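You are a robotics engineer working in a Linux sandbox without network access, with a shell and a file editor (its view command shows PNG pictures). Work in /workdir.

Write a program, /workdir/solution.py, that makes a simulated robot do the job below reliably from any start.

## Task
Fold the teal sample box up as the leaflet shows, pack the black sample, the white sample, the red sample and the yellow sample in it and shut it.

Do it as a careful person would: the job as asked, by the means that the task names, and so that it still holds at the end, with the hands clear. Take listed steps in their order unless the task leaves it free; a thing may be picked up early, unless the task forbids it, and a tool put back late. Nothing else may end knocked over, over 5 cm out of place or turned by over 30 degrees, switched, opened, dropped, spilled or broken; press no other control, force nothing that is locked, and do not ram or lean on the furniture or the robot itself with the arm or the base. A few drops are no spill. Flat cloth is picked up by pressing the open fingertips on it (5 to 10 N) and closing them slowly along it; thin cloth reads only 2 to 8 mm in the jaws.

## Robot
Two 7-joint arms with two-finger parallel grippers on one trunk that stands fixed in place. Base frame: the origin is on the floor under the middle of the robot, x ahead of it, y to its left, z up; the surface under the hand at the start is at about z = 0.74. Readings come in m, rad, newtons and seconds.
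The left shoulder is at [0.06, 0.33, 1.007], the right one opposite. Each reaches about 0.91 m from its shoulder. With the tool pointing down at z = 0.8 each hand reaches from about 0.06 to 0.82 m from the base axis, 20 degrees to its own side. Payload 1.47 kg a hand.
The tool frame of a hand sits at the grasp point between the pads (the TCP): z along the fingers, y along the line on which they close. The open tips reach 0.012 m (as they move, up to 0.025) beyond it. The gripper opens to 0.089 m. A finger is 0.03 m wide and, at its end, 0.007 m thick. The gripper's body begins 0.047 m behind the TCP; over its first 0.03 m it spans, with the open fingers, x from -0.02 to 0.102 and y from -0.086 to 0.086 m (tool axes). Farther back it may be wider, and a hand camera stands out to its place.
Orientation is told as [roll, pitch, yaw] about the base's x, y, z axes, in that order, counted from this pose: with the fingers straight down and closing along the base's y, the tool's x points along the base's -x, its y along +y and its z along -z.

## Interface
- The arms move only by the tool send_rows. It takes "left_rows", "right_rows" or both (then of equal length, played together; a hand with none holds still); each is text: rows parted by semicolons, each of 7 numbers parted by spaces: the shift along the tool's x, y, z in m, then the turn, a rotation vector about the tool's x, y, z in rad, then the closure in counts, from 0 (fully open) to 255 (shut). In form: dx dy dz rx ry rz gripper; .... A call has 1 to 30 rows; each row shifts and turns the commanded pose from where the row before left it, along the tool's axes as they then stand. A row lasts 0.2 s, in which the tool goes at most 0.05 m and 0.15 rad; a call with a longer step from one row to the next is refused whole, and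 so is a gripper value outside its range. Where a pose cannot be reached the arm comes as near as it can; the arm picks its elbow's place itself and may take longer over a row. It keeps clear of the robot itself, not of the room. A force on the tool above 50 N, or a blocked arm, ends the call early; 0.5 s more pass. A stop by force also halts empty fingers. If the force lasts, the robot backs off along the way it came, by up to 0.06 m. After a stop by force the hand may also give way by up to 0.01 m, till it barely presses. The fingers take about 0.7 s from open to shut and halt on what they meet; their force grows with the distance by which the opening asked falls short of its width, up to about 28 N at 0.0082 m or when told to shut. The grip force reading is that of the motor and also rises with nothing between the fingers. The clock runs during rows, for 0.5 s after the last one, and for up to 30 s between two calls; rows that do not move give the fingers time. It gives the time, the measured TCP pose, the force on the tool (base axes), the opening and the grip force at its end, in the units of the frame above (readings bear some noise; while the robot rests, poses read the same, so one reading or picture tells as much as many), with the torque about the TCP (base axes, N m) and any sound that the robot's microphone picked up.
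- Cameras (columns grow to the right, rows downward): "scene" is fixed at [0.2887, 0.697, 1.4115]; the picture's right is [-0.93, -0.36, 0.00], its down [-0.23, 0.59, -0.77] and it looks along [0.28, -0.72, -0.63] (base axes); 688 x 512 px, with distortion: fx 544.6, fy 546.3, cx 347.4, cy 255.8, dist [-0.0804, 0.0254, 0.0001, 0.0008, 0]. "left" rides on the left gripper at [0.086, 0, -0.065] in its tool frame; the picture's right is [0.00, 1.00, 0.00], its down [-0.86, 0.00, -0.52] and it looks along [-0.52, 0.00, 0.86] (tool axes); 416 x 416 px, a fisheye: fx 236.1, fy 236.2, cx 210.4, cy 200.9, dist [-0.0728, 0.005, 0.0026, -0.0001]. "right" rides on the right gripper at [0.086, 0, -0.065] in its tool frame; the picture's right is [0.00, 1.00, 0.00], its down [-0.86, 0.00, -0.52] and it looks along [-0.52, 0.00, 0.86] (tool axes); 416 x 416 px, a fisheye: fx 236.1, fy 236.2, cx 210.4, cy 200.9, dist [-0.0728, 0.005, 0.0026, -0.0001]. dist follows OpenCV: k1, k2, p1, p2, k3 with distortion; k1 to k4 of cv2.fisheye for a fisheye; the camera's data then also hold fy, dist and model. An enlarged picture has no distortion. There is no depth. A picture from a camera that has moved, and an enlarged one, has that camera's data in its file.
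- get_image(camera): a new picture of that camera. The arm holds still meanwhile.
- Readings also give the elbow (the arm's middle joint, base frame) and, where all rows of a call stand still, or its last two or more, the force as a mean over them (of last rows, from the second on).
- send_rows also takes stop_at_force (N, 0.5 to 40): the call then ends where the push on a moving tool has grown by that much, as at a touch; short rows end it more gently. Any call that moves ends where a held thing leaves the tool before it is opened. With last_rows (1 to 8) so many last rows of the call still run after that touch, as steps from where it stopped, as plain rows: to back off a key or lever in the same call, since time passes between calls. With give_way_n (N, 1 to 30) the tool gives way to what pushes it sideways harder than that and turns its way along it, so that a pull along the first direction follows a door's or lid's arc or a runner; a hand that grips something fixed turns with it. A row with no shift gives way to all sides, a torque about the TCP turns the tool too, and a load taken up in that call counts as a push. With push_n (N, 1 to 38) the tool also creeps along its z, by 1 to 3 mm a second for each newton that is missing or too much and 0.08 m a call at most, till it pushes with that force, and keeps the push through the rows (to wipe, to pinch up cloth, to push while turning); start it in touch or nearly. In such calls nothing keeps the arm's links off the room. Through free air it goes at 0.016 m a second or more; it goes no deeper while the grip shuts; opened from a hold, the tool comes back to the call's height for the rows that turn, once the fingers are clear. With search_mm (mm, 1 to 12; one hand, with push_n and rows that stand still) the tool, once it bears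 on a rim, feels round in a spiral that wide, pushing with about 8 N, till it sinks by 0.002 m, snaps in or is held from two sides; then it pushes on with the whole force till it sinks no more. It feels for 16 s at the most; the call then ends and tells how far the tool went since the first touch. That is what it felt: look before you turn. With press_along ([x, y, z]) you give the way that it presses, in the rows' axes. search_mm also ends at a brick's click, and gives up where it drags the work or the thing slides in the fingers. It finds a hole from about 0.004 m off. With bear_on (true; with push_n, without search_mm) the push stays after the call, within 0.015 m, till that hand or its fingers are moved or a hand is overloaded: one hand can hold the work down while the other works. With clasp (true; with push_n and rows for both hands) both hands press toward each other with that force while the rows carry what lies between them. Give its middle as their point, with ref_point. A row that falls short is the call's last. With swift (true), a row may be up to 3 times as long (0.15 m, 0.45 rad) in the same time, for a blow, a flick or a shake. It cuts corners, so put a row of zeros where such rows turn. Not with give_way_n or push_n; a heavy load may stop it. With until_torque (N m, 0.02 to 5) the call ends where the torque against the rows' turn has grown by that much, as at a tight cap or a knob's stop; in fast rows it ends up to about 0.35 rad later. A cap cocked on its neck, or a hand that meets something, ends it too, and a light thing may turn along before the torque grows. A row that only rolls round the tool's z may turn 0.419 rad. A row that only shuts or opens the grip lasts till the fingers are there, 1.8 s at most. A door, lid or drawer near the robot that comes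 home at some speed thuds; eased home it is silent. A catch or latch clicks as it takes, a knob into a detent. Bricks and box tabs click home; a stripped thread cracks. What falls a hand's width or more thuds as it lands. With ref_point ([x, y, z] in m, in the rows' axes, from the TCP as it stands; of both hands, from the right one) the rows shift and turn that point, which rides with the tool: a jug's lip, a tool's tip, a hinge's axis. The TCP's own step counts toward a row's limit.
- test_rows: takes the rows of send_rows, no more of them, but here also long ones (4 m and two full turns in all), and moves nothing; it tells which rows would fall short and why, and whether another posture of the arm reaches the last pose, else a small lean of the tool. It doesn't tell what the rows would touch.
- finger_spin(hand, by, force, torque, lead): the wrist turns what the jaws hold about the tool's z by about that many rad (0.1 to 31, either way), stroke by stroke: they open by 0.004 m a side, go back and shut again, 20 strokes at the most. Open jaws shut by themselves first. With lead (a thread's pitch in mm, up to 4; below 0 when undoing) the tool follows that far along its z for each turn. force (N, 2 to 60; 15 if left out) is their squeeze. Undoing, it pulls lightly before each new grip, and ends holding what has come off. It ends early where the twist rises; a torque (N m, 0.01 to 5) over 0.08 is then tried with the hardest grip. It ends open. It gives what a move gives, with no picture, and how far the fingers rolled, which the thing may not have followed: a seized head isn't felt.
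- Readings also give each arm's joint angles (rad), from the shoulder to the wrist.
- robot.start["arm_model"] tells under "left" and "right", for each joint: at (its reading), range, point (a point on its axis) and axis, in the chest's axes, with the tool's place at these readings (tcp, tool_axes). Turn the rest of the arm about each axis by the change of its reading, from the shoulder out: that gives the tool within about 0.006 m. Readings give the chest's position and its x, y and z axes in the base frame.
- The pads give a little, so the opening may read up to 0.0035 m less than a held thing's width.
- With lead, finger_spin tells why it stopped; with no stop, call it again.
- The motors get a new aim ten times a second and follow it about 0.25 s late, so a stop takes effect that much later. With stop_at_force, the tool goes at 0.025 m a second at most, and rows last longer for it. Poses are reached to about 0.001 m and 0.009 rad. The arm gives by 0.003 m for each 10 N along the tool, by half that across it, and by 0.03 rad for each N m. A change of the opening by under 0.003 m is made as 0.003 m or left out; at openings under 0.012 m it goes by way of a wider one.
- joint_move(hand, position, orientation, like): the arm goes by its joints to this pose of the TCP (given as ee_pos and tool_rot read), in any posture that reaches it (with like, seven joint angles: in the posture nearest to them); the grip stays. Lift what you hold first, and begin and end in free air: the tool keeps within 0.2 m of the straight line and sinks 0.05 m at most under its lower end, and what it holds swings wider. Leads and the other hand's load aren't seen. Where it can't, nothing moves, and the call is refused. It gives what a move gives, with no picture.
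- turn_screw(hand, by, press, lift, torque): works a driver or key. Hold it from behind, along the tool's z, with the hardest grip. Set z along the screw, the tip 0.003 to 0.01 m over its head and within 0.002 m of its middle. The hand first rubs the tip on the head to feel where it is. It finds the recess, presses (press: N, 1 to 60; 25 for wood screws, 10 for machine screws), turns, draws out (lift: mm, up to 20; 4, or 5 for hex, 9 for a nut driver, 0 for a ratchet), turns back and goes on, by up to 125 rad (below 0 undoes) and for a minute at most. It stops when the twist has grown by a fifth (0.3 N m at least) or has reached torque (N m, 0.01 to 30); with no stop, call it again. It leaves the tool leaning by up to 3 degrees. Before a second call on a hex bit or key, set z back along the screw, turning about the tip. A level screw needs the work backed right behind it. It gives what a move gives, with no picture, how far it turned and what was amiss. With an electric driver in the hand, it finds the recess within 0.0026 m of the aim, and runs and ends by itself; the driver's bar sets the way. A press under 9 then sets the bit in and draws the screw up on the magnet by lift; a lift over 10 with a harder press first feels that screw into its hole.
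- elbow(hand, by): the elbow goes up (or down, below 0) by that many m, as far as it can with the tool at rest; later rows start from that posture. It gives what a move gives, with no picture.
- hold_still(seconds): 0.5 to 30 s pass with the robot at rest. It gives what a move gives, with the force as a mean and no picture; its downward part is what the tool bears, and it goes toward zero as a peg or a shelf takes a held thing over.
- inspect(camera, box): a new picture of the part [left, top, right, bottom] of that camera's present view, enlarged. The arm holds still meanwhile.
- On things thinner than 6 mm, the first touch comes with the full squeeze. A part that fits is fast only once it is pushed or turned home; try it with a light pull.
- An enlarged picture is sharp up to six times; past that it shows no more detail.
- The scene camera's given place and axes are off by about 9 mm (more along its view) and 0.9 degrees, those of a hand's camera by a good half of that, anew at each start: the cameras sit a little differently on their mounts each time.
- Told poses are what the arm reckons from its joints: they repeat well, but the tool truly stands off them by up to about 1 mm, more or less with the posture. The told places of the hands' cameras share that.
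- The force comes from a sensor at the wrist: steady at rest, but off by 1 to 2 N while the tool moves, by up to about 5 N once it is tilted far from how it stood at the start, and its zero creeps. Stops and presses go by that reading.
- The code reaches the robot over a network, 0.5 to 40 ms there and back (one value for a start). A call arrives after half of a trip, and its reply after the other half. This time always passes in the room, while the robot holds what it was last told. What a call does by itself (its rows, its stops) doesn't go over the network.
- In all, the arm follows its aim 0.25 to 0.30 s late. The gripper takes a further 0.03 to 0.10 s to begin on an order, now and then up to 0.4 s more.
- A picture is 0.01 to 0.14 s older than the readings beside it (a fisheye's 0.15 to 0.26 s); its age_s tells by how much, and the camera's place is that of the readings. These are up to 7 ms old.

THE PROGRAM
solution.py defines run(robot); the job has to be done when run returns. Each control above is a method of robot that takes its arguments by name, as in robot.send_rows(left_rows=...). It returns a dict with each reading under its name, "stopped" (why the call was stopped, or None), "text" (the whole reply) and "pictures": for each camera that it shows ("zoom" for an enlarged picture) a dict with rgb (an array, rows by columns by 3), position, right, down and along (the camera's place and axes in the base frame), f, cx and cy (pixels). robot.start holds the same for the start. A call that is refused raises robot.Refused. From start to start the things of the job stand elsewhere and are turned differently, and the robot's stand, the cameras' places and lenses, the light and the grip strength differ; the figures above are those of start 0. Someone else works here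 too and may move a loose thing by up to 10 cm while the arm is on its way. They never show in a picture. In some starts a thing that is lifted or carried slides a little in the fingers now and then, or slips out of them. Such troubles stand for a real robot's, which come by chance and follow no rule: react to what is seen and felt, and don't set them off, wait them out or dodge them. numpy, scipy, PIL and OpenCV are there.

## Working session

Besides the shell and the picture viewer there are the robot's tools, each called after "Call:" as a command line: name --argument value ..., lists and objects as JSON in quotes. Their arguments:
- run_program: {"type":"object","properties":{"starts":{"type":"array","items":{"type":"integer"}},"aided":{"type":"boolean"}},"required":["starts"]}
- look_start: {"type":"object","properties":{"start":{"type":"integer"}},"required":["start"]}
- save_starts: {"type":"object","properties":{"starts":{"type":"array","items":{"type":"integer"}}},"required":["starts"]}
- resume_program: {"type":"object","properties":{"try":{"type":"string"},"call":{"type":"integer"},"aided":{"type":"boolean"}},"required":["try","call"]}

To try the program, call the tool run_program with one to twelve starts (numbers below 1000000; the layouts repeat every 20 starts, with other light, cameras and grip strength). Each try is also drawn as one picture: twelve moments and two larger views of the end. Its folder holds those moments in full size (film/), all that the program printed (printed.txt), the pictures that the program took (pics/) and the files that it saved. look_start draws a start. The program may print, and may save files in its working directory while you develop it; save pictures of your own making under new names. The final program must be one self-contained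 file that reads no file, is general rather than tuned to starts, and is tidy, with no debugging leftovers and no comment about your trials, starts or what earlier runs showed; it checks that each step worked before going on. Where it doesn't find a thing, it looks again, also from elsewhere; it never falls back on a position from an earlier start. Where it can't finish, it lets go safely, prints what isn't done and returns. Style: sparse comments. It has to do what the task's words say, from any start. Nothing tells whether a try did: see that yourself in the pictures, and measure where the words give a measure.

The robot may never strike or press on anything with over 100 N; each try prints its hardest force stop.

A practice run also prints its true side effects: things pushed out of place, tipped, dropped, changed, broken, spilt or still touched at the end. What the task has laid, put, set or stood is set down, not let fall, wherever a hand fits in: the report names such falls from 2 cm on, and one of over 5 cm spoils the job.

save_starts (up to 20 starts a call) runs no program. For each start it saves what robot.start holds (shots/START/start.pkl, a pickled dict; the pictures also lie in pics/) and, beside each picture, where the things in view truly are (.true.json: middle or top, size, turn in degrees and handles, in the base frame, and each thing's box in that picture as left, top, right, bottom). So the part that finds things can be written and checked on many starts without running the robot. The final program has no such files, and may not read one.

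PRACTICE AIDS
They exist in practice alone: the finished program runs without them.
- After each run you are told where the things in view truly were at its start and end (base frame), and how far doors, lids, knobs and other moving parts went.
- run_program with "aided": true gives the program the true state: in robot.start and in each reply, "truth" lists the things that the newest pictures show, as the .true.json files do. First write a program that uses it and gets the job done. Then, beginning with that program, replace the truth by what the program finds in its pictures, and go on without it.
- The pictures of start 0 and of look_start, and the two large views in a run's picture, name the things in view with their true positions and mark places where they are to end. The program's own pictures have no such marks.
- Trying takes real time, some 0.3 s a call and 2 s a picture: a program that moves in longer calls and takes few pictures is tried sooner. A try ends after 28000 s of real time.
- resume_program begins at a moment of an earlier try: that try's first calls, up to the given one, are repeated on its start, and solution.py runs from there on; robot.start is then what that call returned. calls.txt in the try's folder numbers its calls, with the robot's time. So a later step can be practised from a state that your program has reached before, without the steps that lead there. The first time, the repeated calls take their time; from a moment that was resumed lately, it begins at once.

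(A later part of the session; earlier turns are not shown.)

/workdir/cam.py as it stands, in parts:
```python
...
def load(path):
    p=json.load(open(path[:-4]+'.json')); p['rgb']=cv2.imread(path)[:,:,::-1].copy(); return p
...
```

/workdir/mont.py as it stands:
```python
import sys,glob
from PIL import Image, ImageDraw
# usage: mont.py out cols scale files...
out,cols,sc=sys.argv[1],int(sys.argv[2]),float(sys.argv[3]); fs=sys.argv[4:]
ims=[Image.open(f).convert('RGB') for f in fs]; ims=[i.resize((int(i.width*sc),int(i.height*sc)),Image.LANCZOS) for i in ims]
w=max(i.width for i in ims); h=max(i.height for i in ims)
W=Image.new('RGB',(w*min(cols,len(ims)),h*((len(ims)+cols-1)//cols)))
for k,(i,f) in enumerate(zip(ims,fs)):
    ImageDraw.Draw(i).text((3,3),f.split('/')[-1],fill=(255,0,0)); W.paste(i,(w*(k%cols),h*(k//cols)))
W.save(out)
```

View /workdir/runs/032_start7/film.png

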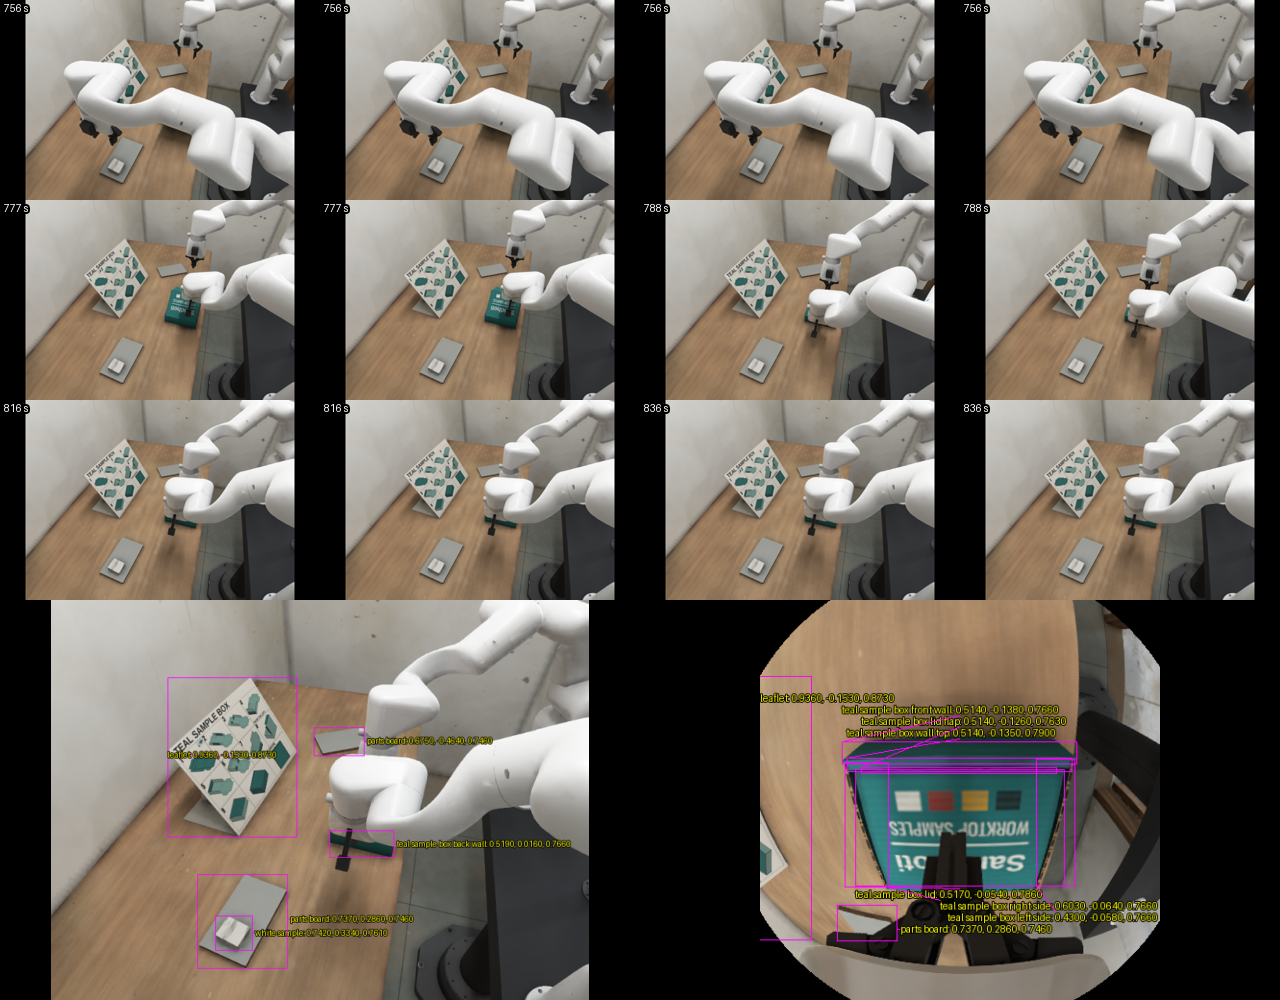

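```bash
cd /workdir
ls runs/030_start7/pics runs/032_start7/pics | grep -v json | tr '\n' ' '; python3 mont.py v/m.png 4 1 $(ls runs/030_start7/pics/*left.png runs/030_start7/pics/*right.png | sort | tail -8)
```

```text
runs/030_start7/pics: 333_left.png 346_left.png 349_left.png 361_left.png 365_right.png 378_right.png 381_right.png 394_right.png 396_scene.png  runs/032_start7/pics: 399_scene.png 409_scene.png 415_scene.png 421_right.png 428_scene.png 
```

View /workdir/v/m.png

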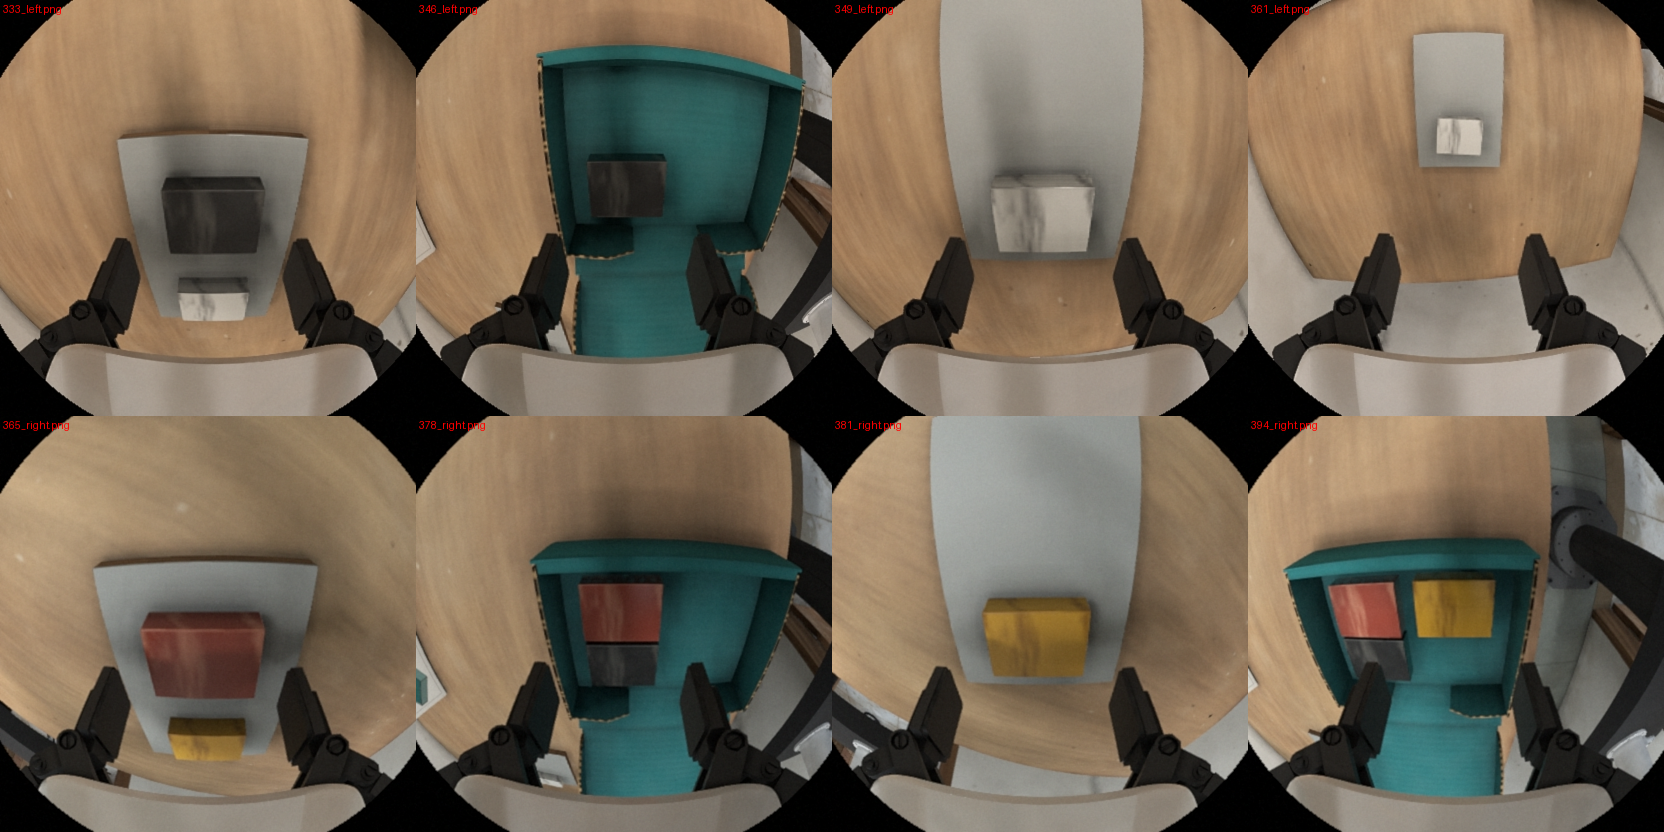

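```bash
cd /workdir; python3 - <<'E'
import pickle,numpy as np
for s in range(20):
    d=pickle.load(open(f'shots/{s}/start.pkl','rb'))
    print(s,*[ (np.round(np.array(d[h+'_ee_pos'])*1000).astype(int), np.round(np.degrees(d[h+'_tool_rot'])).astype(int), round(d[h+'_joint angles'][6],2)) for h in('left','right')], d['chest position'])
print([k for k in d]); 
m=d['arm_model']['left']
print(m if not isinstance(m,dict) else {k:(v if k!='joints' else [j['range'] for j in v]) for k,v in m.items()})
E
grep -h "" runs/023_start7/printed.txt | cut -c1-330 | tail -18; grep -h "" runs/026_start7/printed.txt | cut -c1-200 | tail -18
```

```text
0 (array([ 448,  114, 1043]), array([0, 0, 0]), -2.63) (array([ 417, -201, 1073]), array([0, 0, 0]), -2.43) [0.0001, 0.0001, 1.007]
1 (array([ 376,  109, 1078]), array([0, 0, 0]), -2.45) (array([ 327, -628, 1011]), array([0, 0, 0]), 2.41) [0.0, 0.0, 1.007]
2 (array([ 437,  152, 1063]), array([0, 0, 0]), -2.65) (array([ 414, -204, 1068]), array([0, 0, 0]), -2.43) [0.0001, 0.0001, 1.0071]
3 (array([450, 287, 987]), array([0, 0, 0]), -2.59) (array([ 525, -182,  981]), array([0, 0, 0]), -2.37) [0.0001, -0.0001, 1.007]
4 (array([ 442,  677, 1023]), array([0, 0, 0]), 2.38) (array([ 430, -170, 1043]), array([0, 0, 0]), -2.44) [0.0002, 0.0001, 1.0071]
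5 (array([ 418,  198, 1048]), array([0, 0, 0]), -2.7) (array([ 448, -115, 1023]), array([0, 0, 0]), -2.62) [-0.0002, 0.0001, 1.0069]
6 (array([436, 154, 999]), array([0, 0, 0]), -2.66) (array([ 406, -221, 1084]), array([0, 0, 0]), -2.42) [-0.0001, -0.0, 1.007]
7 (array([457,  74, 994]), array([0, 0, 0]), -2.57) (array([ 434, -256, 1023]), array([0, 0, 0]), -2.36) [-0.0, 0.0001, 1.0071]
8 (array([447, 120, 980]), array([0, 0, 0]), -2.64) (array([ 304, -648,  981]), array([0, 0, 0]), 2.32) [-0.0001, 0.0001, 1.0069]
9 (array([ 413,  208, 1035]), array([0, 0, 0]), -2.5) (array([ 450, -108, 1038]), array([0, 0, 0]), -2.62) [-0.0002, -0.0002, 1.0071]
10 (array([ 384,   76, 1060]), array([0, 0, 0]), -2.47) (array([ 420, -195, 1068]), array([0, 0, 0]), -2.43) [-0.0, -0.0001, 1.0069]
11 (array([ 466,  261, 1021]), array([0, 0, 0]), -2.55) (array([ 439, -147, 1038]), array([0, 0, 0]), -2.47) [0.0001, -0.0, 1.007]
12 (array([ 453,   96, 1023]), array([0, 0, 0]), -2.61) (array([ 412, -212, 1062]), array([0, 0, 0]), -2.43) [0.0001, -0.0, 1.007]
13 (array([552, 315, 993]), array([0, 0, 0]), -2.53) (array([ 592, -266,  991]), array([0, 0, 0]), -2.55) [-0.0001, -0.0, 1.007]
14 (array([ 427,  181, 1060]), array([0, 0, 0]), -2.69) (array([ 434, -160, 1026]), array([0, 0, 0]), -2.45) [-0.0001, 0.0, 1.007]
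15 (array([439, 146, 990]), array([0, 0, 0]), -2.65) (array([ 395, -241, 1083]), array([0, 0, 0]), -2.42) [0.0002, 0.0001, 1.0073]
16 (array([ 418,  199, 1078]), array([0, 0, 0]), -2.71) (array([ 470, -643, 1007]), array([0, 0, 0]), 2.48) [-0.0002, -0.0002, 1.0071]
17 (array([ 420,  195, 1060]), array([0, 0, 0]), -2.7) (array([ 413, -208, 1070]), array([0, 0, 0]), -2.43) [0.0, 0.0001, 1.0071]
18 (array([439, 680, 986]), array([0, 0, 0]), 2.39) (array([ 505, -262,  999]), array([0, 0, 0]), -2.83) [0.0001, 0.0001, 1.0071]
19 (array([ 406,  222, 1082]), array([0, 0, 0]), -2.64) (array([ 475, -252, 1007]), array([0, 0, 0]), -2.38) [0.0, 0.0, 1.007]
['stopped', 'text', 'time', 'left_ee_pos', 'left_tool_rot', 'left_ft_force', 'left_torque', 'left_grip_width', 'left_grasp_force', 'left_joint angles', 'left_elbow', 'right_ee_pos', 'right_tool_rot', 'right_ft_force', 'right_torque', 'right_grip_width', 'right_grasp_force', 'right_joint angles', 'right_elbow', 'chest position', 'chest axes', 'pictures', 'arm_model']
{'at': [0.9142, -0.45256, -0.47578, 2.08968, -0.20281, 1.46241, -2.63841], 'range': [[-3.05433, 3.05433], [-2.02458, 2.05949], [-3.05433, 3.05433], [-0.05236, 3.15905], [-3.05433, 3.05433], [-1.65806, 3.10669], [-3.05433, 3.05433]], 'point': [[0.06, 0.33, 0.0], [0.06, 0.33, 0.0], [-0.0182, 0.4315, 0.2635], [0.0265, 0.4129, 0.2839], [0.3396, 0.2586, 0.3222], [0.3396, 0.2586, 0.3222], [0.4062, 0.222, 0.2252]], 'axis': [[0.0, 0.0, -1.0], [0.7921, 0.6104, 0.0], [0.2669, -0.3463, -0.8994], [0.4526, 0.8689, -0.2003], [-0.8712, 0.4788, 0.1086], [0.4817, 0.8764, -0.0001], [0.0004, -0.0001, 1.0]], 'slides': [False, False, False, False, False, False, False], 'tcp': [0.4061, 0.222, 0.0754], 'tool_axes': [[-1.0, -0.0006, 0.0004], [-0.0006, 1.0, 0.0001], [-0.0004, 0.0001, -1.0]]}
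100:98,0,0(-1.0 0.0 -0.1) 130:126,0,0(-0.1 -5.0 18.6) 140:135,-1,-1(1.4 -5.5 20.9) 152:142,-15,-15(-2.8 -7.1 28.5) s:147,-29,-29(6.5 -3.2 22.3)[5.  1.5 3.5] s:149,-36,-36(13.7 -2.7 24.5)[3.8 1.9 1.6] rest 90,-25,-25
100:98,0,0(1.1 -0.1 1.2) 130:120,0,0(-6.3 -2.1 17.2) 140:121,0,0(-8.0 -4.7 26.5) 152:124,0,0(-8.2 -6.1 32.2) s:140,-10,-10(-5.9 -1.6 21.8)[-2.6  0.8  5.7] s:146,-25,-25(-13.1 -2.3 26.7)[-3.9  0.8  1.3] rest 92,-30,-30
19
LFE 45:42,91(-0.5 -0.9 -0.2) 90:91,91(-0.8 -0.9 -0.2) 120:123,92(0.0 -0.1 -0.3) 145:147,86(0.4 -0.3 0.0) 156:157,84(-0.1 0.1 -0.9) w22.3 157 rest 88,84
RFE 45:44,92(1.3 -0.3 -0.6) 90:88,92(0.3 -0.5 -0.6) 120:117,90(0.3 -0.7 -0.3) 145:140,87(-0.3 -0.4 -0.6) 156:153,90(0.4 -1.1 -0.5) w22.3 153 rest 85,88
43 LS=84 RS=88 LFE=88 RFE=85 LBE=-25 RBE=-30 FW=-0 WT=0 IW=-0 BW=0 box [0.439, -0.061, 0.741] -1.0 tilt 0
0:-0,0,-0,84,88(-0.5 -5.7 0.5) 15:8,6,5,84,88(-0.4 -4.5 0.2) 30:19,10,9,84,88(-1.2 -4.0 0.2) 45:34,11,10,84,88(-0.6 -2.2 0.0) 60:50,9,8,84,88(-0.4 -0.9 -1.3) rest LS=84 RS=88 LFE=88 RFE=85 LBE=-25 RBE=-30 FW=25 WT=1 IW=1 BW=0 box [0.439, -0.061, 0.741] -2.0 tilt 0 52
(26, 2) 25,1,1 84,88,88,85 (0.2 -0.3 0.2) w40.8 [0. 0.]
(70, 12) 69,6,5 84,87,88,87 (0.8 -1.2 -0.7) w41.3 [0. 0.]
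(90, 15) 90,6,5 84,87,90,90 (-0.1 -1.2 -0.1) w41.3 [0. 0.]
(90, 50) 91,29,13 84,87,92,90 (-1.3 -1.7 4.7) w41.3 [0. 0.]
(88, 70) 91,44,13 84,87,93,91 (-0.7 -1.4 4.1) w41.5 [0. 0.]
(86, 85) 91,55,13 85,88,95,91 (-0.9 -0.9 4.0) w41.5 [0. 0.]
(88, 100) 91,74,13 87,88,96,91 (-1.0 -1.2 4.1) w42.0 [0. 0.]
(90, 120) 90,95,11 90,90,92,90 (-1.2 -0.7 6.1) w42.0 [0. 0.]
(90, 135) 91,97,11 90,90,91,90 (0.0 -1.0 4.8) w43.2 [0. 0.]
63
start 90,98,18 90,90,90,90 (0.6 1.2 4.2) w48.0/48.0 1.9 0 [0. 0.]
(225, 15, 37) 90,98,33 90,90,90,90 (-1.0 1.0 3.9) w37.9/36.7 1.2 0 [0. 0.]
(235, 2, 40) 90,98,46 90,90,90,90 (-0.5 1.2 3.6) w32.9/32.5 1.4 0 [0. 0.]
(245, -8, 42) 90,98,55 90,90,90,90 (0.8 2.2 2.4) w32.9/32.5 1.2 0 [0. 0.]
(252, -7, 42) 90,98,58 90,90,90,90 (-0.6 3.9 5.2) w30.0/27.5 5.2 0 [0. 0.]
(258, -4, 42) 90,96,61 90,90,90,90 (-1.9 5.8 7.2) w27.6/21.3 9.7 0 [0. 0.]
(264, -1, 41) 89,85,79 90,90,90,90 (-2.6 3.7 8.1) w22.1/14.8 12.0 0 [ 0. -0.]
(270, 2, 41) 89,78,91 90,90,90,90 (-3.0 4.9 10.1) w17.5/9.8 11.5 0 [ 0. -0.]
shut 89,73,99 90,90,90,90 (-3.4 3.4 10.7) w14.9/0.0 20.3 0 [ 0. -0.]
-6 90,74,106 90,90,90,90 (-0.4 1.4 5.9) w12.4/0.0 19.3 0 [ 0. -0.]
4 90,74,105 90,90,90,90 (-0.8 3.1 8.9) w10.3/0.0 16.4 0 [ 0. -0.]
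open 90,78,100 90,90,90,90 (0.0 0.4 -0.2) w30.0/30.0 0.1 0 [ 0. -0.]
LS=90 RS=90 LFE=90 RFE=90 LBE=-25 RBE=-30 FW=90 WT=79 IW=100 BW=0 box [0.44, -0.062, 0.741] -2.0 tilt 0 13
```

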